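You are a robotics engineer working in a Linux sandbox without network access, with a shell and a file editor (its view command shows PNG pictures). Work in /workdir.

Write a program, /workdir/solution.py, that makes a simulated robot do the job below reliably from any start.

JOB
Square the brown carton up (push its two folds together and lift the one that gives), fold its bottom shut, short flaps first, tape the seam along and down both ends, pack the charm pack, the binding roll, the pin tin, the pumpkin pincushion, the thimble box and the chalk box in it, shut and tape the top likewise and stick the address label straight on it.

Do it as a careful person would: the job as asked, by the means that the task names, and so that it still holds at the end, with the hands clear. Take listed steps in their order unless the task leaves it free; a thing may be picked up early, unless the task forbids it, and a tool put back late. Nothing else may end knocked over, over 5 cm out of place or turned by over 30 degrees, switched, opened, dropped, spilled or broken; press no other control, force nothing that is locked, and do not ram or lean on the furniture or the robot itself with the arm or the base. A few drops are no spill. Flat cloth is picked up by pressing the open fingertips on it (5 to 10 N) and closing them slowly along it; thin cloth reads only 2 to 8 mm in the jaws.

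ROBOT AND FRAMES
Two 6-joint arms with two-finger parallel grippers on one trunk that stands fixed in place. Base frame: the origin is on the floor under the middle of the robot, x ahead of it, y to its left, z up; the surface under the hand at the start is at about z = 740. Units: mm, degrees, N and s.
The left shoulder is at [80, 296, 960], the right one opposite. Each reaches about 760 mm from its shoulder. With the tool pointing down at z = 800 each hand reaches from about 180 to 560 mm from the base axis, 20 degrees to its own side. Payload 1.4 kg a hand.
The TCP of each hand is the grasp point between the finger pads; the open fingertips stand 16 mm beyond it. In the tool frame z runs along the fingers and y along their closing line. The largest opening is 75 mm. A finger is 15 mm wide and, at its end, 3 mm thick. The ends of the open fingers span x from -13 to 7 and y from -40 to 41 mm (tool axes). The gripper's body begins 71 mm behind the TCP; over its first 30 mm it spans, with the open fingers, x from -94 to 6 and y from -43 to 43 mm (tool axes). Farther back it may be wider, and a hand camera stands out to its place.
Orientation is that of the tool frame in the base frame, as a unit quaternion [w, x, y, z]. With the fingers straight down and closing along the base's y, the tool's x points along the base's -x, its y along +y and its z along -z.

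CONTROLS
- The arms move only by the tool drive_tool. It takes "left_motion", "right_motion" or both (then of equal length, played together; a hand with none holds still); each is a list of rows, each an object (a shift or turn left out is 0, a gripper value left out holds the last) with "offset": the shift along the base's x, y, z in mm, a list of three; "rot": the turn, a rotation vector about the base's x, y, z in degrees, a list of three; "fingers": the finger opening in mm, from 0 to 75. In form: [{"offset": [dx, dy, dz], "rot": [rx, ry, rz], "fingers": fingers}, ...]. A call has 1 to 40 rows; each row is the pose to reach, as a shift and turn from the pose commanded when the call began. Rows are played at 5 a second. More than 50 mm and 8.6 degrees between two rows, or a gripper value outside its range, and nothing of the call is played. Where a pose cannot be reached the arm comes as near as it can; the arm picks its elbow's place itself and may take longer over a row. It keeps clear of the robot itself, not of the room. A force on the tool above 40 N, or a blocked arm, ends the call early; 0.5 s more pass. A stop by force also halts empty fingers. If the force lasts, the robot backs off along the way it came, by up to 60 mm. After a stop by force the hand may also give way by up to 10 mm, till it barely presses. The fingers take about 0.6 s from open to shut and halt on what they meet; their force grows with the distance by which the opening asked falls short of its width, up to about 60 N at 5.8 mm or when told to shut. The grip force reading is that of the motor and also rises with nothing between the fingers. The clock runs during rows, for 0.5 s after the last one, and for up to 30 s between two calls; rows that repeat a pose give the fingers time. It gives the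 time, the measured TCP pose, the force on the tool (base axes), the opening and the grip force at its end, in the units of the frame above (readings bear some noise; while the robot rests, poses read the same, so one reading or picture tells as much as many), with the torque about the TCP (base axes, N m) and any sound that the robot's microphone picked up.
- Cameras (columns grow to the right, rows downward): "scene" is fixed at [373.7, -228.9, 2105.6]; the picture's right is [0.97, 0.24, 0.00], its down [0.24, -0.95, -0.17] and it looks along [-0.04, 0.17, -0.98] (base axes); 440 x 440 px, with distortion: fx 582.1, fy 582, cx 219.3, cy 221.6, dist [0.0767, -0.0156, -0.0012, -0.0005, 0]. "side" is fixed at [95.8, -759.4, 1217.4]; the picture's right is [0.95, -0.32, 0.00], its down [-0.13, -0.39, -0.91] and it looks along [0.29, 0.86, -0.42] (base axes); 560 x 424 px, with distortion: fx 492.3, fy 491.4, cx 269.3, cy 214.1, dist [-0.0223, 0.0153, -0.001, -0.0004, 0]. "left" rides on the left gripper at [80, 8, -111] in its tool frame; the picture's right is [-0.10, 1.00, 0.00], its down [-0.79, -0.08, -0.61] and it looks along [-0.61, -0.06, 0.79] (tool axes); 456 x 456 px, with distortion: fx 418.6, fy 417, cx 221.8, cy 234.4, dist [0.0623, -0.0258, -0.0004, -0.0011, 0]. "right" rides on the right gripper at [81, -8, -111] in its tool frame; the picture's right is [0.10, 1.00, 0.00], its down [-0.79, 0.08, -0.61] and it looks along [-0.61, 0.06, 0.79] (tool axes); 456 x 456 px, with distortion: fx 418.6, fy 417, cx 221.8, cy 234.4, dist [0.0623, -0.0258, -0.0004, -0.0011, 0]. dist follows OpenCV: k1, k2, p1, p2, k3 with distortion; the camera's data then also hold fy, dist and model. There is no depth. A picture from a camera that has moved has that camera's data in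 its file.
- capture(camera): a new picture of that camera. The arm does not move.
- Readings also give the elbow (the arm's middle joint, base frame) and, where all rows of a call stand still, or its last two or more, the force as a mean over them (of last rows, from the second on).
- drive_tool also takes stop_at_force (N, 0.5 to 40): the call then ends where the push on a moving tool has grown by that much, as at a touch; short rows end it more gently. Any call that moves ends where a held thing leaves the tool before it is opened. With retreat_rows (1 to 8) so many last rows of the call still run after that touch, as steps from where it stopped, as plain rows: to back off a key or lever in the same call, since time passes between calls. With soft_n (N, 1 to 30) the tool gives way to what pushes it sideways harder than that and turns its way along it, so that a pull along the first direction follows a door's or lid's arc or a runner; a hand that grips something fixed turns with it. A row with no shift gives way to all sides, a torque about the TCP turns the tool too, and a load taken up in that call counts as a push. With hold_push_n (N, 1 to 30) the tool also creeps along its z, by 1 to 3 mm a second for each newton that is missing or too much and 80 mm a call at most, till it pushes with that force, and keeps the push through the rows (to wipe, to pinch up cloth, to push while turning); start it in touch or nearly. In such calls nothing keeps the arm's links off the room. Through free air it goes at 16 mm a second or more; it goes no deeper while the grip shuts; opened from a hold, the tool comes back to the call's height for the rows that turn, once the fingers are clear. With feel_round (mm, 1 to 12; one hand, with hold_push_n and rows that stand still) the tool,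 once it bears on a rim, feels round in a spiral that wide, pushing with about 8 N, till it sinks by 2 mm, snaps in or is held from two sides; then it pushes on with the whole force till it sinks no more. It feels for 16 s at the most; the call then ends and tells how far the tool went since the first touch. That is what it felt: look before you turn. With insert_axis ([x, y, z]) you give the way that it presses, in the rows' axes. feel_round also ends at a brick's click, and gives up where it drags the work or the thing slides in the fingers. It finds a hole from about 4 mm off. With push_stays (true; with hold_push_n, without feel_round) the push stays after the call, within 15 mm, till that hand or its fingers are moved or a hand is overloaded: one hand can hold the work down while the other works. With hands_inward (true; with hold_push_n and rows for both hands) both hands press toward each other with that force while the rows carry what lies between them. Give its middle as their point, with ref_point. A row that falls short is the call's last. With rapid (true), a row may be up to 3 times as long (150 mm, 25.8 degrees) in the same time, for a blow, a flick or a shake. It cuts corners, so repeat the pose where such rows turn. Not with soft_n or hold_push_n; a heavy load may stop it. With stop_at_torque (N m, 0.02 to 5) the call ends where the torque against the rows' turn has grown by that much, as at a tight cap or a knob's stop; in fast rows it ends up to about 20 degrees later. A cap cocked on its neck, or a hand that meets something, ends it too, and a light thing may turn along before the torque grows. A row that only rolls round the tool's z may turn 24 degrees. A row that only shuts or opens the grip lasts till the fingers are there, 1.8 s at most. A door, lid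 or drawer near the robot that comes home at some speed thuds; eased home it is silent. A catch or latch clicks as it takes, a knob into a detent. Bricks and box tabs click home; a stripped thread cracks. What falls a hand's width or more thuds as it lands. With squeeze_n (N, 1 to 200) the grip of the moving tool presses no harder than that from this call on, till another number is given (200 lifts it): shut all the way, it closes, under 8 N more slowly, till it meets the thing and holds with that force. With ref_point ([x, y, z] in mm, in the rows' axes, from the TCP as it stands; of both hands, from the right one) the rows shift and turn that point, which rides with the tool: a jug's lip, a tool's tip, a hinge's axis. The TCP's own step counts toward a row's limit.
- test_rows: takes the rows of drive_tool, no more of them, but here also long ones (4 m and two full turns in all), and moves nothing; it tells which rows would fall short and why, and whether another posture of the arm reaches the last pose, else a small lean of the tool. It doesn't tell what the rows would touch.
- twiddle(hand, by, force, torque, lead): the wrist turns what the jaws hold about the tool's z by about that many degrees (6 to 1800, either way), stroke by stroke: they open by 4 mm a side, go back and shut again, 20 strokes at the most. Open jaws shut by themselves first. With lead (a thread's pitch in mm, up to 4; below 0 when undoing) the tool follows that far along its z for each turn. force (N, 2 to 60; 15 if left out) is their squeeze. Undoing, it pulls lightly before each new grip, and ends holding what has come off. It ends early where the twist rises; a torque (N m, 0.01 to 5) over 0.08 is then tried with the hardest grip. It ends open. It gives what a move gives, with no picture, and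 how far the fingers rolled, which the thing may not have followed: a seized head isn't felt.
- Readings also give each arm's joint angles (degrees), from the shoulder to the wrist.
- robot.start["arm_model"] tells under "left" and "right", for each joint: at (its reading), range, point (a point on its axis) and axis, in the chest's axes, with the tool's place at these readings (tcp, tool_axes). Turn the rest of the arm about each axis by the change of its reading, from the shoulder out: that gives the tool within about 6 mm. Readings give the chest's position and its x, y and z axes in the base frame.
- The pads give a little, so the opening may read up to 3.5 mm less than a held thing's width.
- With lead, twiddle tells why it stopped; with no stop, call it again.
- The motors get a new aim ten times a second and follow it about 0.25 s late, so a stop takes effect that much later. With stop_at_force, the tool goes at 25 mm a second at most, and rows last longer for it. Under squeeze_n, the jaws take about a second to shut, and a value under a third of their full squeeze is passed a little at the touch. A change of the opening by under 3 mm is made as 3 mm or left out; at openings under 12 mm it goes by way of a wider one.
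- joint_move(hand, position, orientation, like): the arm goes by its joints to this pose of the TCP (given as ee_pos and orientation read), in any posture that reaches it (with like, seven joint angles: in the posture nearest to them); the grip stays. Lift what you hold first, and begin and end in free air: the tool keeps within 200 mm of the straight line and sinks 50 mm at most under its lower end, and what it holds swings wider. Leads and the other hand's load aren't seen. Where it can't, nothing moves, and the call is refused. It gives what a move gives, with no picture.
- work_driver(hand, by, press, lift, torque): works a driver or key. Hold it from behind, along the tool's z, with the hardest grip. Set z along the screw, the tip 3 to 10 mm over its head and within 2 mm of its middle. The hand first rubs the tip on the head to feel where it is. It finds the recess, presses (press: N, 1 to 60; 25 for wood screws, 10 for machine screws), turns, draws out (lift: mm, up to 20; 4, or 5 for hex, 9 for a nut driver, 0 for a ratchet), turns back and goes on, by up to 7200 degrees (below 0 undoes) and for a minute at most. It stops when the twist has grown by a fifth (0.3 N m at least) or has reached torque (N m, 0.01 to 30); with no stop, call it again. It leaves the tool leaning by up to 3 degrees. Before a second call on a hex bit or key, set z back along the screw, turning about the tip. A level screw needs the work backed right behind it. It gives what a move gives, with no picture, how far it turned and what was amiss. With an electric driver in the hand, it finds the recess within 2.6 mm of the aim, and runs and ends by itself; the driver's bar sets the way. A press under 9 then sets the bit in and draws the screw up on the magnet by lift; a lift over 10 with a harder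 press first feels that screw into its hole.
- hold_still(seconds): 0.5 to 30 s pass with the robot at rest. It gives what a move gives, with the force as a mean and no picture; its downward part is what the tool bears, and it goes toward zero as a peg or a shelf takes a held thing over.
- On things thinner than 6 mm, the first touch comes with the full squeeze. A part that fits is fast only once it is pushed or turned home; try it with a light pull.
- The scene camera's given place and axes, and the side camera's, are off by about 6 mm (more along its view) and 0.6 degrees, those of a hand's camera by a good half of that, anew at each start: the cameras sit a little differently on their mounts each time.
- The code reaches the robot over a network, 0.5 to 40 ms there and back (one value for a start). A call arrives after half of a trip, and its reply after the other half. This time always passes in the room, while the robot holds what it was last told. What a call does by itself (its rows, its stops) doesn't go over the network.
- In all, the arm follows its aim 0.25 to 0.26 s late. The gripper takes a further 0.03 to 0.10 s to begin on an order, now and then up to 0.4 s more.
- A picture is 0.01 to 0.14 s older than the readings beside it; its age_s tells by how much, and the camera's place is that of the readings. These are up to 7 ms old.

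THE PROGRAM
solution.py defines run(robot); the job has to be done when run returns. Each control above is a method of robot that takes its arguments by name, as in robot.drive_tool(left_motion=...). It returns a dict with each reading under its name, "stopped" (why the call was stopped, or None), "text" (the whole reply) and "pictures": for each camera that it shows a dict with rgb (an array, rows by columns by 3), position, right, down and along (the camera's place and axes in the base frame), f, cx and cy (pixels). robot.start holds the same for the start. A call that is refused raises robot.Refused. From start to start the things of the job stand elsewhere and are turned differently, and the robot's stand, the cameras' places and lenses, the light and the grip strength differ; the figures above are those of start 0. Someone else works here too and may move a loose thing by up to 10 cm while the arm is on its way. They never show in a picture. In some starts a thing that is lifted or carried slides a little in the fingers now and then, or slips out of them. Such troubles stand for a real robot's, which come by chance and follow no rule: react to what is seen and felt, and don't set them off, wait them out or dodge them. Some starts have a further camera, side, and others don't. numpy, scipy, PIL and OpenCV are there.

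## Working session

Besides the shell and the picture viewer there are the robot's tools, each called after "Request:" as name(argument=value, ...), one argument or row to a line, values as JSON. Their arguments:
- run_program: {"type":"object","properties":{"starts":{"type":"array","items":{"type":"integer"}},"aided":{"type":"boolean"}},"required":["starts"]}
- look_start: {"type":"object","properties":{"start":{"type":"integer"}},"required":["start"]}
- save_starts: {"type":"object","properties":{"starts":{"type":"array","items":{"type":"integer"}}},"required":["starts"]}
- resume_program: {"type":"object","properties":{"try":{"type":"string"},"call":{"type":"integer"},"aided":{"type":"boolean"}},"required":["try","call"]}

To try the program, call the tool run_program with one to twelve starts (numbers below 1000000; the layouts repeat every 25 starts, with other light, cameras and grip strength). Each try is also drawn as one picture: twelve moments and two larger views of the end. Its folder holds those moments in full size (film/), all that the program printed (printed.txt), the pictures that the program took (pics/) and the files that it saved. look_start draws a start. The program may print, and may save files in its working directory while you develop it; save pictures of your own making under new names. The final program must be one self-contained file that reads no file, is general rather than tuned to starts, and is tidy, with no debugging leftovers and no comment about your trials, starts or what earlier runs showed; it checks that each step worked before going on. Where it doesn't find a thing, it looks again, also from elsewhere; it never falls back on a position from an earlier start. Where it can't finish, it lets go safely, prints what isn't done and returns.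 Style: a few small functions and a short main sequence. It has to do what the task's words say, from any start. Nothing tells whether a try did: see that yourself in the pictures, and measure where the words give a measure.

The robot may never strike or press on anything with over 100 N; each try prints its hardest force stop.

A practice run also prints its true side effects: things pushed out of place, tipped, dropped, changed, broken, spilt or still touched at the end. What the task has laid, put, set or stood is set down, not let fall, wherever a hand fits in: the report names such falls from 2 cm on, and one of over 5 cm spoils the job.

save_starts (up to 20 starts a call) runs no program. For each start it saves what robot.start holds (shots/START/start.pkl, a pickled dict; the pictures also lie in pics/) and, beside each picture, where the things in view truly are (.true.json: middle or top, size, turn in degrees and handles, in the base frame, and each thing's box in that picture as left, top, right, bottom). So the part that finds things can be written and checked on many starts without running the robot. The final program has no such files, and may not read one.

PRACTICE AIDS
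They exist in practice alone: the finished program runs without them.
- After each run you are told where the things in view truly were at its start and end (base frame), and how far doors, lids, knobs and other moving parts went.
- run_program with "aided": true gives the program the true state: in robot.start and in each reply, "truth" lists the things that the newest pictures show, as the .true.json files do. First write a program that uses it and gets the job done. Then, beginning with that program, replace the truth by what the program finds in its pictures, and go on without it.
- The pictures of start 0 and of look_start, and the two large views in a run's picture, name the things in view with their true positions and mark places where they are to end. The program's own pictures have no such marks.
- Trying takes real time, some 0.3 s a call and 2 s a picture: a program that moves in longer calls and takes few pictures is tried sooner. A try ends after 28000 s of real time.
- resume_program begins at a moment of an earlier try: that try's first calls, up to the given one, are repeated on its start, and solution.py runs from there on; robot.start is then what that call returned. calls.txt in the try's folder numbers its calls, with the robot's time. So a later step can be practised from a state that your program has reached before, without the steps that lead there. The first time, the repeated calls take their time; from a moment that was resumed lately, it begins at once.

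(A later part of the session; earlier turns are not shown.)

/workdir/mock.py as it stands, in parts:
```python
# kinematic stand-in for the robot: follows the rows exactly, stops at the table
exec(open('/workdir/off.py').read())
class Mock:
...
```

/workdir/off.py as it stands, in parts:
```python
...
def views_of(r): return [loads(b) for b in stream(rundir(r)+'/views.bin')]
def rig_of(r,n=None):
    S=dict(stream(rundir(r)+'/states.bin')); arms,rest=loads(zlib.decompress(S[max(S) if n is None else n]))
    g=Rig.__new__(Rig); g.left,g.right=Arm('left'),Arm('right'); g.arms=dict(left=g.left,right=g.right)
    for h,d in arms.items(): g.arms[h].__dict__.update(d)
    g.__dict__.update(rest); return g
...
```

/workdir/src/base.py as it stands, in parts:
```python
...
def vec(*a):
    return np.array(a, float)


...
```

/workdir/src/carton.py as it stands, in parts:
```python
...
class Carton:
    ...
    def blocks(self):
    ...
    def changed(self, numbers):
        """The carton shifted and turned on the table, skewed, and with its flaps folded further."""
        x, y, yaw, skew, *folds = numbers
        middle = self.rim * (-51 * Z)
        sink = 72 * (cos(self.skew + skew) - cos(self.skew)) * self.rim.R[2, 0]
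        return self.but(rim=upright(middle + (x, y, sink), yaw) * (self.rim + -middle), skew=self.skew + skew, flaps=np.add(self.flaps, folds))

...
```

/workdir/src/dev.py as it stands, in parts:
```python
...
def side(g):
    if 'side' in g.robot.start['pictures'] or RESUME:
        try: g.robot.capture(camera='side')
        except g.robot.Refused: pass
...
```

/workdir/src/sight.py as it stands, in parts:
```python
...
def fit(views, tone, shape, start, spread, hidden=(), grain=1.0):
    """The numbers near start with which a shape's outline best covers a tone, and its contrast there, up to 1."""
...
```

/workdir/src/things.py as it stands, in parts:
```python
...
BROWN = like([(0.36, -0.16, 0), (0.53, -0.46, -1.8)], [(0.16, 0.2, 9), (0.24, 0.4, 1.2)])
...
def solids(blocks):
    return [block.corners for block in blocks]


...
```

Request:
run_program(
  starts=[0,3,10],
  aided=true,
)

```text
start 0: the program ran to its end; ended at 571 s after 294 calls; force stops 0; side effects: none; picture: runs/079_start0/film.png
truly, at the start (base frame, mm): brown carton middle [348.0, -25.0, 742.0], turned -90.0 degrees; charm pack middle [253.0, 155.0, 752.0], turned -90.0 degrees; brown carton inside top [303.0, -25.0, 813.0], turned -90.0 degrees; binding roll middle [266.0, 282.0, 759.0], turned 173.0 degrees; pin tin middle [343.0, 155.0, 750.0], turned -90.0 degrees; pumpkin pincushion middle [458.0, 222.0, 756.0], turned -61.0 degrees; thimble box middle [541.0, 300.0, 756.0], turned -100.0 degrees; chalk box middle [433.0, 312.0, 750.0], turned -172.0 degrees; address label middle [531.0, 205.0, 815.0], turned -90.0 degrees; brown carton left bottom flap middle [266.0, 5.0, 748.0], turned to 0.0 degrees (shut 90.0, open 0.0); brown carton front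 bottom flap middle [262.0, -25.0, 742.0], turned to 0.0 degrees (shut 90.0, open 0.0); brown carton left wall middle [348.0, 5.0, 748.0], turned to 2.0 degrees (shut 90.0, open 0.0); brown carton back bottom flap middle [262.0, -165.0, 751.0], turned to 0.0 degrees (shut 90.0, open 0.0); brown carton left top flap middle [430.0, 5.0, 748.0], turned to 0.0 degrees (shut 90.0, open 0.0); brown carton back wall middle [348.0, -165.0, 751.0], turned to 178.0 degrees (shut 90.0, open 0.0); brown carton front top flap middle [434.0, -25.0, 742.0], turned to 0.0 degrees (shut 90.0, open 0.0)
truly, at the end (base frame, mm): brown carton middle [360.0, -177.0, 861.0], turned -43.0 degrees; charm pack middle [248.0, -328.0, 752.0], turned 90.0 degrees; brown carton inside top [410.0, -125.0, 906.0], turned -43.0 degrees; binding roll middle [266.0, 282.0, 759.0], turned 173.0 degrees; pin tin middle [343.0, 155.0, 750.0], turned -90.0 degrees; pumpkin pincushion middle [458.0, 222.0, 756.0], turned -61.0 degrees; thimble box middle [541.0, 300.0, 756.0], turned -100.0 degrees; chalk box middle [433.0, 312.0, 750.0], turned -172.0 degrees; address label middle [531.0, 205.0, 815.0], turned -90.0 degrees; swift arm middle [368.0, -543.0, 748.0], turned 0.0 degrees; swift arm middle [368.0, -605.0, 748.0], turned 0.0 degrees; red tape gun middle [379.0, -365.0, 769.0], turned 9.0 degrees; upper swift foot middle [368.0, -670.0, 750.0], turned 0.0 degrees; brown carton front bottom flap middle [360.0, -177.0, 948.0], turned to -1.4 degrees (shut 90.0, open 0.0); brown carton right bottom flap middle [485.0, -195.0, 942.0], turned to 19.1 degrees (shut 90.0, open 0.0); brown carton front top flap middle [361.0, -176.0, 775.0], turned to 1.2 degrees (shut 90.0, open 0.0)
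truly, parts that move: brown carton left bottom flap turns from 90 (shut) to 0 (open) degrees: 0 at the start, 0 to 14.4 on the way, 4.7 at the end; brown carton front bottom flap turns from 90 (shut) to 0 (open) degrees: 0 at the start, -1.5 to 2 on the way, -1.4 at the end; brown carton left wall turns from 90 (shut) to 0 (open) degrees: 2 at the start, 2 to 103.2 on the way, 79.3 at the end; brown carton back bottom flap turns from 90 (shut) to 0 (open) degrees: 0 at the start, -14.1 to 0 on the way, -1.4 at the end; brown carton left top flap turns from 90 (shut) to 0 (open) degrees: 0 at the start, 0 to 0.9 on the way, 0.2 at the end; brown carton back wall turns from 90 (shut) to 0 (open) degrees: 178 at the start, 45 to 178 on the way, 100.7 at the end; brown carton front top flap turns from 90 (shut) to 0 (open) degrees: 0 at the start, 0 to 1.3 on the way, 1.2 at the end; brown carton right bottom flap turns from 90 (shut) to 0 (open) degrees: -0 at the start, -0 to 36.4 on the way, 19.1 at the end
Trouble: an arm was stopped
Trouble: an arm was stopped
Not done: fold the bottom shut; tape the bottom; turn the carton over; pack the charm pack; pack the binding roll; pack the pin tin; pack the pumpkin pincushion; pack the thimble box; pack the chalk box; fold the top shut; tape the top; stick the label on

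start 3: the program ran to its end; ended at 951 s after 495 calls; force stops 0; side effects: none; picture: runs/079_start3/film.png
truly, at the start (base frame, mm): brown carton middle [498.0, -175.0, 742.0], turned -90.0 degrees; charm pack middle [384.0, 23.0, 752.0], turned -13.0 degrees; brown carton inside top [453.0, -175.0, 813.0], turned -90.0 degrees; binding roll middle [478.0, 148.0, 759.0], turned -145.0 degrees; pin tin middle [574.0, -16.0, 750.0], turned -160.0 degrees; pumpkin pincushion middle [458.0, -25.0, 756.0], turned -83.0 degrees; thimble box middle [363.0, 166.0, 756.0], turned 77.0 degrees; chalk box middle [592.0, 70.0, 750.0], turned 57.0 degrees; address label middle [681.0, 55.0, 815.0], turned -90.0 degrees; brown carton front bottom flap middle [412.0, -175.0, 742.0], turned to 0.0 degrees (shut 90.0, open 0.0); brown carton left bottom flap middle [416.0, -145.0, 748.0], turned to 0.0 degrees (shut 90.0, open 0.0); brown carton back bottom flap middle [412.0, -315.0, 751.0], turned to 0.0 degrees (shut 90.0, open 0.0); brown carton right bottom flap middle [415.0, -345.0, 744.0], turned to -0.0 degrees (shut 90.0, open 0.0); brown carton left wall middle [498.0, -145.0, 748.0], turned to 2.0 degrees (shut 90.0, open 0.0); brown carton back wall middle [498.0, -315.0, 751.0], turned to 178.0 degrees (shut 90.0, open 0.0); brown carton right wall middle [498.0, -345.0, 744.0], turned to 2.0 degrees (shut 90.0, open 0.0)
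truly, at the end (base frame, mm): brown carton middle [390.0, -227.0, 861.0], turned -61.0 degrees; charm pack middle [384.0, 23.0, 752.0], turned -13.0 degrees; brown carton inside top [452.0, -192.0, 906.0], turned -61.0 degrees; binding roll middle [478.0, 148.0, 759.0], turned -145.0 degrees; pin tin middle [324.0, -37.0, 750.0], turned -159.0 degrees; pumpkin pincushion middle [399.0, 114.0, 756.0], turned -47.0 degrees; thimble box middle [363.0, 166.0, 756.0], turned 77.0 degrees; chalk box middle [592.0, 70.0, 750.0], turned 57.0 degrees; address label middle [681.0, 55.0, 815.0], turned -90.0 degrees; brown carton front bottom flap middle [390.0, -227.0, 948.0], turned to 1.4 degrees (shut 90.0, open 0.0); brown carton right bottom flap middle [499.0, -275.0, 943.0], turned to 15.0 degrees (shut 90.0, open 0.0); brown carton right wall middle [503.0, -283.0, 861.0], turned to 87.6 degrees (shut 90.0, open 0.0); brown carton front top flap middle [389.0, -227.0, 775.0], turned to -0.6 degrees (shut 90.0, open 0.0); red tape gun middle [531.0, -515.0, 769.0], turned 11.0 degrees; brown carton right top flap middle [503.0, -283.0, 779.0], turned to 0.0 degrees (shut 90.0, open 0.0); brown carton left bottom flap middle [420.0, -137.0, 914.0], turned to 80.1 degrees (shut 90.0, open 0.0)
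truly, parts that move: brown carton front bottom flap turns from 90 (shut) to 0 (open) degrees: 0 at the start, -8.7 to 3.3 on the way, 1.4 at the end; brown carton left bottom flap turns from 90 (shut) to 0 (open) degrees: 0 at the start, 0 to 135.8 on the way, 80.1 at the end; brown carton back bottom flap turns from 90 (shut) to 0 (open) degrees: 0 at the start, -9 to 0.5 on the way, -1.3 at the end; brown carton right bottom flap turns from 90 (shut) to 0 (open) degrees: -0 at the start, -0 to 37.3 on the way, 15 at the end; brown carton left wall turns from 90 (shut) to 0 (open) degrees: 2 at the start, 2 to 103.9 on the way, 87.6 at the end; brown carton back wall turns from 90 (shut) to 0 (open) degrees: 178 at the start, 45 to 178 on the way, 92.4 at the end; brown carton right wall turns from 90 (shut) to 0 (open) degrees: 2 at the start, 2 to 135 on the way, 87.6 at the end; brown carton left top flap turns from 90 (shut) to 0 (open) degrees: 0 at the start, 0 to 2.3 on the way, 1.2 at the end
Trouble: the left flap does not stay folded
Trouble: the left hand finds no hold on the carton
Trouble: the left hand finds no hold on the carton
Not done: fold the bottom shut; tape the bottom; turn the carton over; pack the charm pack; pack the binding roll; pack the pin tin; pack the pumpkin pincushion; pack the thimble box; pack the chalk box; fold the top shut; tape the top; stick the label on

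start 10: the program ran to its end; ended at 605 s after 308 calls; force stops 0; side effects: none; picture: runs/079_start10/film.png
truly, at the start (base frame, mm): brown carton middle [431.0, -158.0, 742.0], turned -81.0 degrees; charm pack middle [310.0, 17.0, 752.0], turned -87.0 degrees; brown carton inside top [387.0, -164.0, 813.0], turned -81.0 degrees; binding roll middle [315.0, 166.0, 759.0], turned -21.0 degrees; pin tin middle [403.0, 29.0, 750.0], turned -150.0 degrees; pumpkin pincushion middle [408.0, 123.0, 756.0], turned -26.0 degrees; thimble box middle [603.0, -94.0, 756.0], turned 127.0 degrees; chalk box middle [529.0, 124.0, 750.0], turned 34.0 degrees; address label middle [622.0, 100.0, 815.0], turned -86.0 degrees; brown carton left bottom flap middle [345.0, -140.0, 748.0], turned to 0.0 degrees (shut 90.0, open 0.0); brown carton front bottom flap middle [345.0, -171.0, 742.0], turned to 0.0 degrees (shut 90.0, open 0.0); brown carton left wall middle [426.0, -128.0, 748.0], turned to 2.0 degrees (shut 90.0, open 0.0); brown carton back bottom flap middle [366.0, -309.0, 751.0], turned to 0.0 degrees (shut 90.0, open 0.0); brown carton left top flap middle [508.0, -116.0, 748.0], turned to 0.0 degrees (shut 90.0, open 0.0); brown carton back wall middle [452.0, -296.0, 751.0], turned to 178.0 degrees (shut 90.0, open 0.0); brown carton right bottom flap middle [375.0, -338.0, 744.0], turned to -0.0 degrees (shut 90.0, open 0.0)
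truly, at the end (base frame, mm): brown carton middle [376.0, -250.0, 861.0], turned -54.0 degrees; charm pack middle [248.0, -36.0, 752.0], turned -90.0 degrees; brown carton inside top [434.0, -208.0, 906.0], turned -54.0 degrees; binding roll middle [315.0, 166.0, 759.0], turned -21.0 degrees; pin tin middle [403.0, 29.0, 750.0], turned -150.0 degrees; pumpkin pincushion middle [408.0, 123.0, 756.0], turned -26.0 degrees; thimble box middle [603.0, -94.0, 756.0], turned 127.0 degrees; chalk box middle [529.0, 124.0, 750.0], turned 34.0 degrees; address label middle [622.0, 100.0, 815.0], turned -86.0 degrees; brown carton front bottom flap middle [376.0, -250.0, 948.0], turned to 0.7 degrees (shut 90.0, open 0.0); red tape gun middle [458.0, -490.0, 769.0], turned 40.0 degrees; brown carton right bottom flap middle [496.0, -294.0, 943.0], turned to 14.4 degrees (shut 90.0, open 0.0); swift arm middle [418.0, -643.0, 748.0], turned 0.0 degrees; brown carton front top flap middle [376.0, -250.0, 775.0], turned to 0.2 degrees (shut 90.0, open 0.0); brown carton right wall middle [500.0, -302.0, 861.0], turned to 79.2 degrees (shut 90.0, open 0.0); swift arm middle [418.0, -705.0, 748.0], turned 0.0 degrees
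truly, parts that move: brown carton left bottom flap turns from 90 (shut) to 0 (open) degrees: 0 at the start, 0 to 17.5 on the way, 4.1 at the end; brown carton front bottom flap turns from 90 (shut) to 0 (open) degrees: 0 at the start, -1.5 to 1.6 on the way, 0.7 at the end; brown carton left wall turns from 90 (shut) to 0 (open) degrees: 2 at the start, 2 to 103.6 on the way, 79.2 at the end; brown carton back bottom flap turns from 90 (shut) to 0 (open) degrees: 0 at the start, -13.3 to 0.1 on the way, -1.4 at the end; brown carton left top flap turns from 90 (shut) to 0 (open) degrees: 0 at the start, 0 to 0.8 on the way, 0.8 at the end; brown carton back wall turns from 90 (shut) to 0 (open) degrees: 178 at the start, 45 to 178 on the way, 100.8 at the end; brown carton right bottom flap turns from 90 (shut) to 0 (open) degrees: -0 at the start, -0 to 36.2 on the way, 14.4 at the end; brown carton right wall turns from 90 (shut) to 0 (open) degrees: 2 at the start, 2 to 135 on the way, 79.2 at the end
Trouble: the left hand finds no hold on the carton
Trouble: the left hand finds no hold on the carton
Not done: fold the bottom shut; tape the bottom; turn the carton over; pack the charm pack; pack the binding roll; pack the pin tin; pack the pumpkin pincushion; pack the thimble box; pack the chalk box; fold the top shut; tape the top; stick the label on
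```

```bash
cd /workdir; ./lg 'STEP.*open' | grep -E '==|STEP|TROUBLE|track|over|drive|bring|crease|shift|rest' | sed 's/ err \[[^]]*\]//; s/carton\[[^]]*\] //; s/drive_tool None//; s/ out of reach, approached as far as the arm can//' | cut -c1-150
```

```text
== runs/079_start0/
STEP 65 open_flat
shift charm l [364 252] 11.6
shift charm r [244 -324] 11.8
#126 track [346 -78 787] yaw -0 0.6 skew -51 flaps [0 0 0 0] ['0.66', '0.66'] y-91 t0 BW=143 LW=36
STEP 126 square_up
#137 over y-90 t0 BW=45 RW=135
#145 track [347 -11 814] yaw 0 0.5 skew 1 flaps [0 0 0 0] ['0.45'] y-90 t0 BW=87 LW=92 RW=92
STEP 145 turn_gun
rest [-60 -60] 32.0 11.5
shift gun r [319 -421] 12.0
shift gun r [319 -421] 12.0
STEP 160 stand_up
#175 track [470 -75 861] yaw 28 0.0 skew -15 flaps [3 2 1 1] ['0.53', '0.26'] y-62 t90 BW=105 LW=74 RW=74
STEP 175 fold_left_flap
bring back 81.6 5.3 left 2 -82.0 22.3
#192 track [456 -134 861] yaw 36 0.8 skew -11 flaps [1 2 -1 2] ['0.47'] y-55 t90 LW=79 RW=79
 #231  ['left hand: row 3 (row 3: the arm would meet the other arm; short by 3.0 mm and 2.0 degrees)']
TROUBLE an arm was stopped
 #235  ['left hand: row 8 (row 8: the arm would meet the other arm; short by 6.0 mm and 0.0 degrees)']
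 #238  ['right hand: row 3 (row 3: the arm would meet the other arm; short by 15.0 mm and 0.0 degrees)']
 #241  ['left hand: row 2 (row 2: the arm would meet the other arm; short by 7.0 mm and 0.0 degrees)']
 #242  ['left hand: row 1 (row 1: the arm would meet the other arm; short by 9.0 mm and 2.0 degrees)']
STEP 242 fold_left_flap
bring back 22.1 2.5 left 2 -82.0 20.1
 #244  ['left hand: row 1 (row 1: the arm would meet the other arm; short by 14.0 mm and 2.0 degrees)']
TROUBLE an arm was stopped
#262 track [414 -130 861] yaw 47 0.4 skew -11 flaps [-0 5 -2 20] ['0.41'] y-43 t90 BB=-1 BW=100 FB=-1 LB=4 RB=19
STEP 262 tidy_up
shift gun r [379 -361] 12.0
shift gun r [379 -361] 12.0
== runs/079_start10/
STEP 61 open_flat
shift charm l [244 -36] 12.0
shift charm l [244 -36] 12.0
#121 track [390 -204 784] yaw -1 0.1 skew -55 flaps [0 0 0 0] ['0.63', '0.63'] y-91 t0 LW=34
STEP 121 square_up
#132 over y-91 t0 BW=45 RW=135
#140 track [393 -136 814] yaw -1 -0.3 skew 4 flaps [0 0 0 0] ['0.51'] y-91 t0 BW=88 LW=92 RW=92
STEP 140 turn_gun
rest [0 0] 40.0 13.6
shift gun r [456 -485] 12.0
shift gun r [456 -485] 12.0
STEP 155 stand_up
#170 track [514 -152 861] yaw 29 0.1 skew -4 flaps [2 -1 -0 17] ['0.41', '0.21'] y-61 t90 BW=92 LW=87 RW=87
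STEP 170 fold_left_flap
bring back 80.6 1.9 left 2 -82.0 13.3
#187 track [466 -177 861] yaw 35 0.0 skew -7 flaps [1 -3 1 6] ['0.42'] y-55 t90 BW=93 LW=86 RW=86
#235 crease y-43 t90 BB=-13 BW=111 FB=-1 LB=5 LW=68 RB=36 RW=68
#248 track [453 -192 861] yaw 44 -1.3 skew -15 flaps [0 122 1 17] ['0.41'] y-45 t90 BB=-1 BW=106 LW=73 RB=14 RW=73
STEP 248 fold_right_flap
bring back 8.6 12.8 left 2 -82.0 37.3
#264 track [440 -197 861] yaw 28 -0.5 skew -14 flaps [-2 122 1 36] ['0.46'] y-62 t90 BW=100 LB=3 LW=79 RW=79
TROUBLE the left hand finds no hold on the carton
#282 track [438 -210 861] yaw 32 -0.7 skew -14 flaps [-2 124 1 29] ['0.44'] y-57 t90 LB=4
STEP 282 fold_right_flap
TROUBLE the left hand finds no hold on the carton
#303 track [439 -223 861] yaw 36 -0.5 skew -14 flaps [-2 124 2 22] ['0.40'] y-54 t90
STEP 303 tidy_up
== runs/079_start3/
STEP 63 open_flat
shift pumpk l [388 108] 12.0
shift pumpk r [388 108] 8.4
shift pumpk r [388 108] 8.1
shift pin t r [316 -36] 12.0
shift pin t r [316 -36] 12.0
#136 track [493 -231 745] yaw 1 0.1 skew -88 flaps [0 0 0 0] ['0.55', '0.56'] y-89 t0
#162 track [500 -221 745] yaw 1 skew -88 flaps [0 0 0 0] ['0.55', '0.56'] 
#204 track [457 -217 783] yaw -3 0.4 skew -56 flaps [0 0 0 0] ['0.48', '0.48'] y-93 t0 BW=146 LW=33
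STEP 204 square_up
#215 over y-93 t0 BW=45 RW=135
#223 track [462 -149 814] yaw -3 -0.2 skew 3 flaps [0 0 0 0] ['0.45'] y-93 t0 BW=88 LW=92 RW=92
STEP 223 turn_gun
rest [-20 0] 40.0 13.0
shift gun r [507 -510] 12.0
shift gun r [507 -510] 12.0
STEP 238 stand_up
#253 track [445 -195 861] yaw 30 -0.6 skew -2 flaps [-0 -0 3 8] ['0.37', '0.08'] y-59 t90 BW=91 LW=88 RW=88
STEP 253 fold_left_flap
#303 crease y-51 t90 BB=-9 BW=105 LB=3 LW=74 RB=37 RW=74
#316 track [432 -208 861] yaw 41 0.2 skew -13 flaps [-3 4 2 32] ['0.41'] y-49 t90 BB=-1 BW=102 LW=77 RB=15 RW=77
TROUBLE the left flap does not stay folded
#329 track [433 -208 861] yaw 42 0.6 skew -13 flaps [-3 2 2 27] ['0.45'] 
STEP 329 fold_left_flap
bring back 20.0 10.7 left 2 -82.0 22.7
#345 track [438 -200 861] yaw 27 -0.4 skew -11 flaps [-3 -0 4 33] ['0.39'] y-63 t90 BW=99 LW=80 RW=80
#393 crease y-68 t90 BW=93 FB=-1 LB=125 LW=86 RB=36 RW=86
#406 track [449 -204 861] yaw 18 -1.8 skew -2 flaps [-2 77 41 17] ['0.24'] y-70 t90 BW=92 LB=87 LW=87 RB=15 RW=87
#414 track [451 -203 861] yaw 19 -1.4 skew -4 flaps [8 80 7 23] ['0.32'] 
STEP 414 fold_right_flap
bring back 12.5 12.3 left 2 -82.0 38.4
#430 track [446 -195 861] yaw 29 -0.1 skew -4 flaps [-3 82 5 15] ['0.37'] y-61 t90 LB=80
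TROUBLE the left hand finds no hold on the carton
#451 track [447 -195 861] yaw 30 0.6 skew -4 flaps [3 88 5 15] ['0.37'] 
STEP 451 fold_right_flap
TROUBLE the left hand finds no hold on the carton
#472 track [447 -195 861] yaw 30 0.6 skew -4 flaps [3 85 5 15] ['0.34'] y-61 t90
STEP 472 tidy_up
shift gun r [527 -510] 12.0
shift gun r [527 -510] 12.0
```

```bash
cd /workdir && ./st 079_3 258 274; echo; ./st 079_3 430 436; ls runs/079_start*/pics/*side.png | tr '\n' ' ' | sed 's#runs/079_##g; s#/pics##g; s#_side.png##g'; python3 - <<'E'
import cv2,glob,numpy as np
o=[]
for s in (3,10):
    fs=sorted(glob.glob(f'runs/079_start{s}/pics/*side.png'))
    o+=[(255*(cv2.imread(f)/255)**.7).astype('uint8') for f in fs[-2:]]
cv2.imwrite('v/a.png',np.vstack([np.hstack(o[i:i+2]) for i in range(0,len(o),2)]))
E
```

```text
258 [156 691 62] e[0 0 0] P[0 0 0] F[0 0 0] w74 | [0 -101 -2] e[3 1 2] P[0 0 -3] F[0 -1 6] w2
259 [156 691 62] e[0 -1 0] P[0 0 0] F[0 -1 0] w14 | [0 -101 -2] e[3 1 2] P[0 0 -3] F[0 0 4] w2
260 [3 135 41] e[2 1 3] P[0 0 0] F[0 4 -1] w14 | [0 -101 -2] e[3 1 2] P[0 0 -3] F[0 0 5] w2
261 [2 111 42] e[2 1 1] P[0 0 0] F[1 1 -1] w14 | [0 -101 -2] e[3 1 2] P[0 0 -3] F[1 -1 5] w2
262 [1 103 37] e[1 5 -4] P[0 0 0] F[1 -1 0] w14 | [0 -100 -2] e[3 2 2] P[0 0 -3] F[2 -1 4] w2
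263 [0 97 25] e[1 11 -14] P[0 -3 -2] F[0 4 0] w14 | [0 -100 -3] e[3 2 1] P[0 3 -3] F[0 -3 3] w2
264 [-3 102 -8] e[-3 26 -42] P[0 -5 -5] F[0 6 0] w14 | [1 -100 -2] e[4 2 2] P[0 5 -3] F[0 -3 4] w2
265 [-2 96 4] e[-1 20 -29] P[0 0 0] F[1 3 0] w14 | [-3 -105 -3] e[0 -3 1] P[0 0 -3] F[-2 -1 2] w2
266 [-2 96 5] e[-1 20 -29] P[0 0 0] F[0 2 0] w14 | [-3 -105 -3] e[0 -4 1] P[0 0 -3] F[0 -2 2] w2
267 [-2 96 5] e[-1 19 -29] P[0 0 0] F[1 3 0] w14 | [-3 -106 -3] e[0 -4 1] P[0 0 -3] F[0 -2 2] w2
268 [-2 95 5] e[-1 19 -29] P[0 0 0] F[0 2 0] w14 | [-3 -106 -3] e[0 -4 1] P[0 0 -3] F[-1 -2 2] w2
269 [-2 95 5] e[-1 19 -29] P[0 0 0] F[0 2 -1] w14 | [-3 -106 -3] e[0 -4 1] P[0 0 -3] F[0 -2 3] w2
270 [1 90 3] e[2 22 -23] P[0 0 0] F[0 5 2] w14 | [-7 -109 -3] e[-4 -8 1] P[0 0 -3] F[0 -3 1] w2
271 [1 90 3] e[2 22 -23] P[0 0 0] F[0 5 1] w14 | [-7 -110 -3] e[-4 -8 1] P[0 0 -3] F[-1 -3 3] w2
272 [1 89 3] e[2 22 -23] P[0 0 0] F[0 6 0] w14 | [-7 -110 -3] e[-4 -8 1] P[0 0 -3] F[0 -3 2] w2
273 [1 89 3] e[2 22 -23] P[0 0 0] F[0 6 0] w14 | [-7 -110 -3] e[-4 -8 1] P[0 0 -3] F[-1 -3 1] w2
274 [1 89 3] e[2 22 -22] P[0 0 0] F[0 5 1] w14 | [-7 -110 -3] e[-4 -8 1] P[0 0 -3] F[0 -3 1] w2

430 [137 694 62] e[1 -1 0] P[0 0 0] F[1 0 1] w74
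431 [136 694 61] e[0 -1 -1] P[0 0 0] F[0 -1 0] w13
432 [2 100 41] e[2 1 2] P[0 0 0] F[0 4 -1] w13
433 [2 99 7] e[2 0 3] P[0 0 0] F[1 -1 0] w13
434 [-5 135 -48] e[-5 35 -53] P[0 0 -6] F[0 -1 0] w13 | [-153 -15 143] e[0 -1 -1] P[0 0 0] F[0 -1 -1] w75
435 [-5 136 -49] e[0 0 0] P[0 0 0] F[0 1 0] w13 | [-153 -15 142] e[0 0 0] P[0 0 0] F[-1 0 0] w75
436 [-5 136 -49] e[0 0 0] P[0 0 0] F[0 0 0] w13 | [-153 -15 142] e[0 0 0] P[0 0 0] F[0 -1 0] w75
start0/000 start0/139 start0/157 start0/163 start0/192 start10/000 start10/134 start10/151 start10/157 start10/186 start10/269 start3/000 start3/151 start3/180 start3/225 start3/241 start3/247 start3/276 start3/339 start3/432 
```

View /workdir/v/a.png

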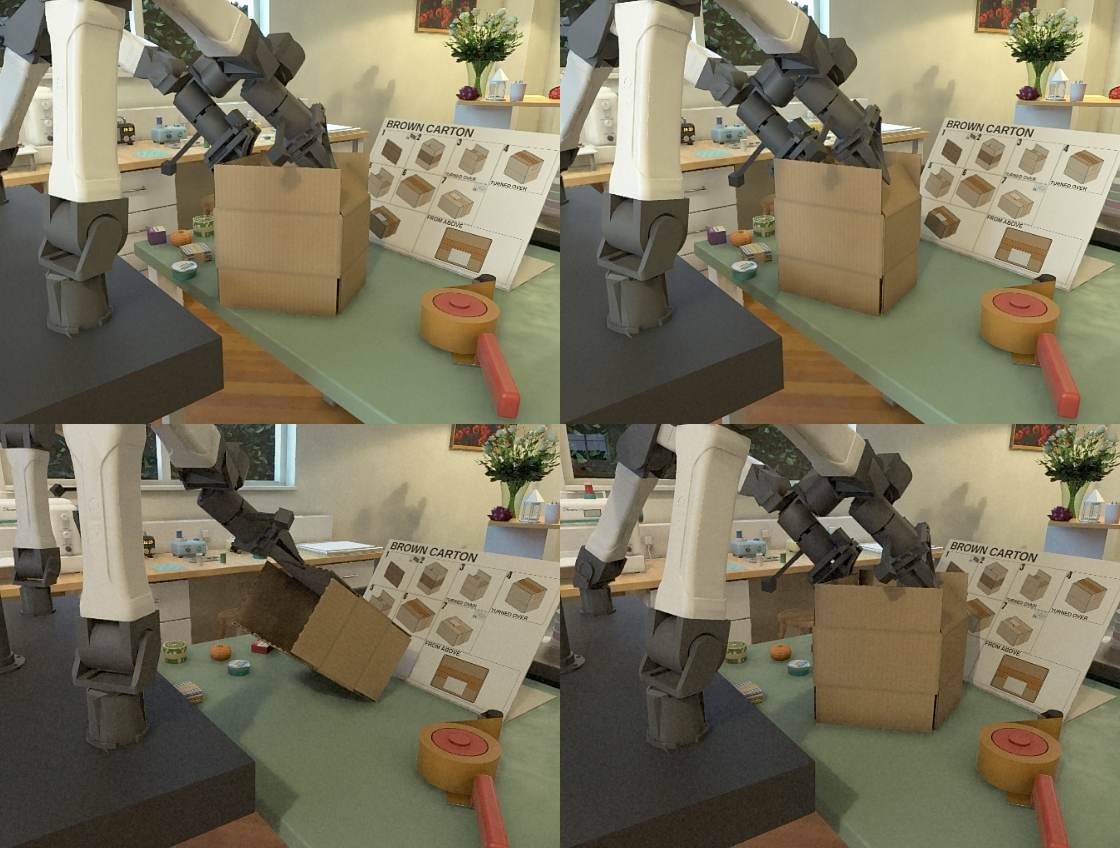

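```bash
cd /workdir && sed -n 6,40p off.py | cut -c1-220; cat > /tmp/a.py <<'E'
exec(open('/workdir/off.py').read())
for run,ns in (('079_3',(253,430)),('079_0',(175,192)),('079_10',(170,187))):
    V=views_of(run)
    for n in ns:
        g=rig_of(run,n); c=g.carton; vs=[v for v in V if n-7<v.n<=n]; o=[]
        for v in vs:
            x,k=fit([v],BROWN,lambda m:solids(c.changed([*m,0,0,0,0,0]).blocks()),np.zeros(3),(5,5,2),solids(g.blocks('carton','clutter')),.8)
            o.append('%s %s %.2f'%(v.name[0],np.append((vec(*x[:2],0)@c.rim.R)[:2],x[2]),k))
        print(run,n,*o)
E
python3 /tmp/a.py; ./st 079_10 194 202;  ./st 079_3 352 362
```

```text
def stream(f):
    f=open(f,'rb')
    try:
        while 1: yield pickle.load(f)
    except (EOFError,pickle.UnpicklingError): pass
def rundir(r): return glob.glob(f'runs/{r}*')[0] if '_' not in r else r if r.startswith('runs') else f'runs/{r.replace("_","_start")}'
def views_of(r): return [loads(b) for b in stream(rundir(r)+'/views.bin')]
def rig_of(r,n=None):
    S=dict(stream(rundir(r)+'/states.bin')); arms,rest=loads(zlib.decompress(S[max(S) if n is None else n]))
    g=Rig.__new__(Rig); g.left,g.right=Arm('left'),Arm('right'); g.arms=dict(left=g.left,right=g.right)
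    for h,d in arms.items(): g.arms[h].__dict__.update(d)
    g.__dict__.update(rest); return g
def montage(ims,cols,name='v/a.png',gamma=.7,scale=1):
    H=max(i.shape[0] for i in ims); W=max(i.shape[1] for i in ims); o=[]
    for i in ims:
        if i.ndim==2: i=np.dstack([i]*3)
        z=np.zeros((H,W,3),'uint8'); z[:i.shape[0],:i.shape[1]]=255*(np.clip(i[:,:,::-1],0,255)/255)**gamma; o.append(z)
    while len(o)%cols: o.append(o[0]*0)
    im=np.vstack([np.hstack(o[i:i+cols]) for i in range(0,len(o),cols)])
    cv2.imwrite(name,im if scale==1 else cv2.resize(im,None,fx=scale,fy=scale,interpolation=cv2.INTER_AREA))
def pane_pics(views,tone,solids,hidden=(),size=200,n=4):
    P=sorted([Pane(v,tone,solids,hidden,30,.6) for v in views],key=lambda p:-p.sides(solids)[1,1]/max(p.zoom,1))[:n]; o=[]
    for p in P:
        h,w=p.tones.shape; H=p.low+np.round(vec(w,h)/p.zoom).astype(int)
        a=cv2.resize(p.view.rgb[p.low[1]:H[1],p.low[0]:H[0]],(w,h)); b=np.dstack([np.uint8(127+100*p.tones)]*3); f=size/max(h,w)
        c=cv2.resize(p.cover(solids),None,fx=f,fy=f); e=c>cv2.erode(c,disc(1))
        for i in(a,b): i=cv2.resize(i,None,fx=f,fy=f,interpolation=cv2.INTER_AREA); i[e]=(255,255,0) ; o.append(i)
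    return o
def overlay(v,blocks,size=300,pad=30):
    P=v.pixels(np.concatenate(solids(blocks))); lo=np.clip(P.min(0)-pad*np.ptp(P,axis=0).max()/200,0,None).astype(int); hi=(P.max(0)+pad*np.ptp(P,axis=0).max()/200).astype(int)
    a=v.rgb[lo[1]:hi[1],lo[0]:hi[0]]; f=size/max(a.shape[:2]); a=cv2.resize(a,None,fx=f,fy=f)
    for b in blocks:
        Q=np.int32(((v.pixels(b.corners)-lo+.5)*f-.5)*16); cv2.polylines(a,[cv2.convexHull(Q)],1,(255,255,0),1,cv2.LINE_AA,4)
    return a
079_3 253 l [ 0.5 -2.7 -0.1] 0.46 r [1.6 2.2 0.6] 0.45 s [-1.1 -0.2  0. ] 0.36
079_3 430 l [-7.8 -7.5 -6.6] 0.21 r [0.6 0.9 0.5] 0.48 s [-1.7  0.8  1.2] 0.42
079_0 175 l [ 5.  -0.   2.5] 0.54 r [ 0.6  0.6 -0.4] 0.77 s [-1.   0.3  0.1] 0.45
079_0 192 l [ 1.6 -1.2  0.8] 0.48 r [ 1.  -0.2 -0.2] 0.61 s [-1.4  1.1  0.2] 0.47
079_10 170 l [1.5 0.6 0.7] 0.47 r [-1.  -0.9  0.1] 0.53 s [-0.3 -0.   0.5] 0.37
079_10 187 l [ 0.9 -0.1 -0.3] 0.42 r [ 0.6 -1.   0.3] 0.45 s [-0.3  0.2 -0.2] 0.41
194 [6 137 37] e[2 2 1] P[0 0 0] F[1 -1 0] w13 | [-2 -100 -4] e[1 2 0] P[0 0 -3] F[1 0 4] w2
195 [2 115 40] e[1 2 0] P[0 0 0] F[-1 2 0] w13 | [-2 -100 -4] e[1 2 0] P[0 0 -3] F[1 -1 3] w2
196 [1 106 38] e[2 5 -4] P[0 -1 0] F[0 3 0] w13 | [-2 -100 -4] e[1 2 0] P[0 1 -3] F[0 -1 4] w2
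197 [0 102 41] e[1 1 -1] P[0 -3 -1] F[0 4 0] w13 | [-2 -99 -4] e[1 2 0] P[0 3 -3] F[0 -3 5] w2
198 [0 96 32] e[1 7 -8] P[0 -4 -2] F[0 10 1] w13 | [-2 -99 -4] e[1 3 0] P[0 4 -3] F[-1 -4 3] w2
199 [-3 101 -5] e[0 23 -40] P[-1 -5 -5] F[1 3 1] w13 | [-1 -99 -4] e[2 3 0] P[1 5 -3] F[1 -6 3] w2
200 [0 93 13] e[2 15 -22] P[0 0 0] F[2 0 0] w13 | [-3 -103 -5] e[0 -1 -1] P[0 0 -3] F[1 -2 2] w2
201 [2 88 9] e[6 19 -18] P[0 0 0] F[0 10 1] w13 | [-6 -106 -4] e[-3 -5 0] P[0 0 -3] F[-1 -5 1] w2
202 [2 88 9] e[6 19 -18] P[0 0 0] F[1 6 1] w13 | [-6 -106 -4] e[-3 -5 0] P[0 0 -3] F[0 -3 2] w2
352 [5 134 40] e[-1 0 2] P[0 0 0] F[0 0 0] w14 | [-3 -100 -5] e[0 2 -1] P[0 0 -3] F[0 0 4] w2
353 [3 112 41] e[1 2 0] P[0 0 0] F[0 2 -1] w14 | [-3 -100 -5] e[0 2 -1] P[0 0 -3] F[0 0 3] w2
354 [4 106 36] e[5 7 -6] P[0 -1 0] F[1 0 2] w14 | [-3 -100 -5] e[0 2 -1] P[0 1 -3] F[-2 -1 2] w2
355 [0 99 40] e[0 1 -1] P[-1 -5 -1] F[0 5 0] w14 | [-3 -99 -4] e[0 2 0] P[1 5 -3] F[-4 -4 2] w2
356 [0 95 29] e[3 8 -10] P[-1 -5 -3] F[0 9 1] w14 | [-2 -99 -5] e[0 2 -1] P[1 5 -3] F[-1 -5 3] w2
357 [-2 87 26] e[2 11 -7] P[-1 -5 -6] F[1 8 7] w14 | [-2 -99 -5] e[0 3 -1] P[1 5 -3] F[-2 -5 3] w2
358 [-3 81 22] e[3 13 -3] P[-1 -5 -8] F[0 11 10] w14 | [-2 -99 -5] e[1 2 -1] P[1 5 -3] F[-1 -5 2] w2
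359 [-3 74 18] e[5 12 3] P[0 -3 -10] F[1 9 16] w14 | [-2 -101 -5] e[1 1 -1] P[0 3 -3] F[-1 -5 2] w2
360 [-3 73 18] e[5 11 2] P[-1 -3 -11] F[1 10 16] w14 | [-3 -101 -5] e[0 0 -1] P[1 3 -3] F[-2 -5 2] w2
361 [-3 73 18] e[4 11 2] P[-1 -3 -12] F[1 11 16] w14 | [-3 -101 -5] e[0 0 -1] P[1 3 -3] F[-1 -3 3] w2
362 [-3 72 17] e[4 11 2] P[-1 -3 -13] F[0 9 17] w14 | [-3 -101 -5] e[0 0 -1] P[1 3 -3] F[-2 -5 3] w2
```

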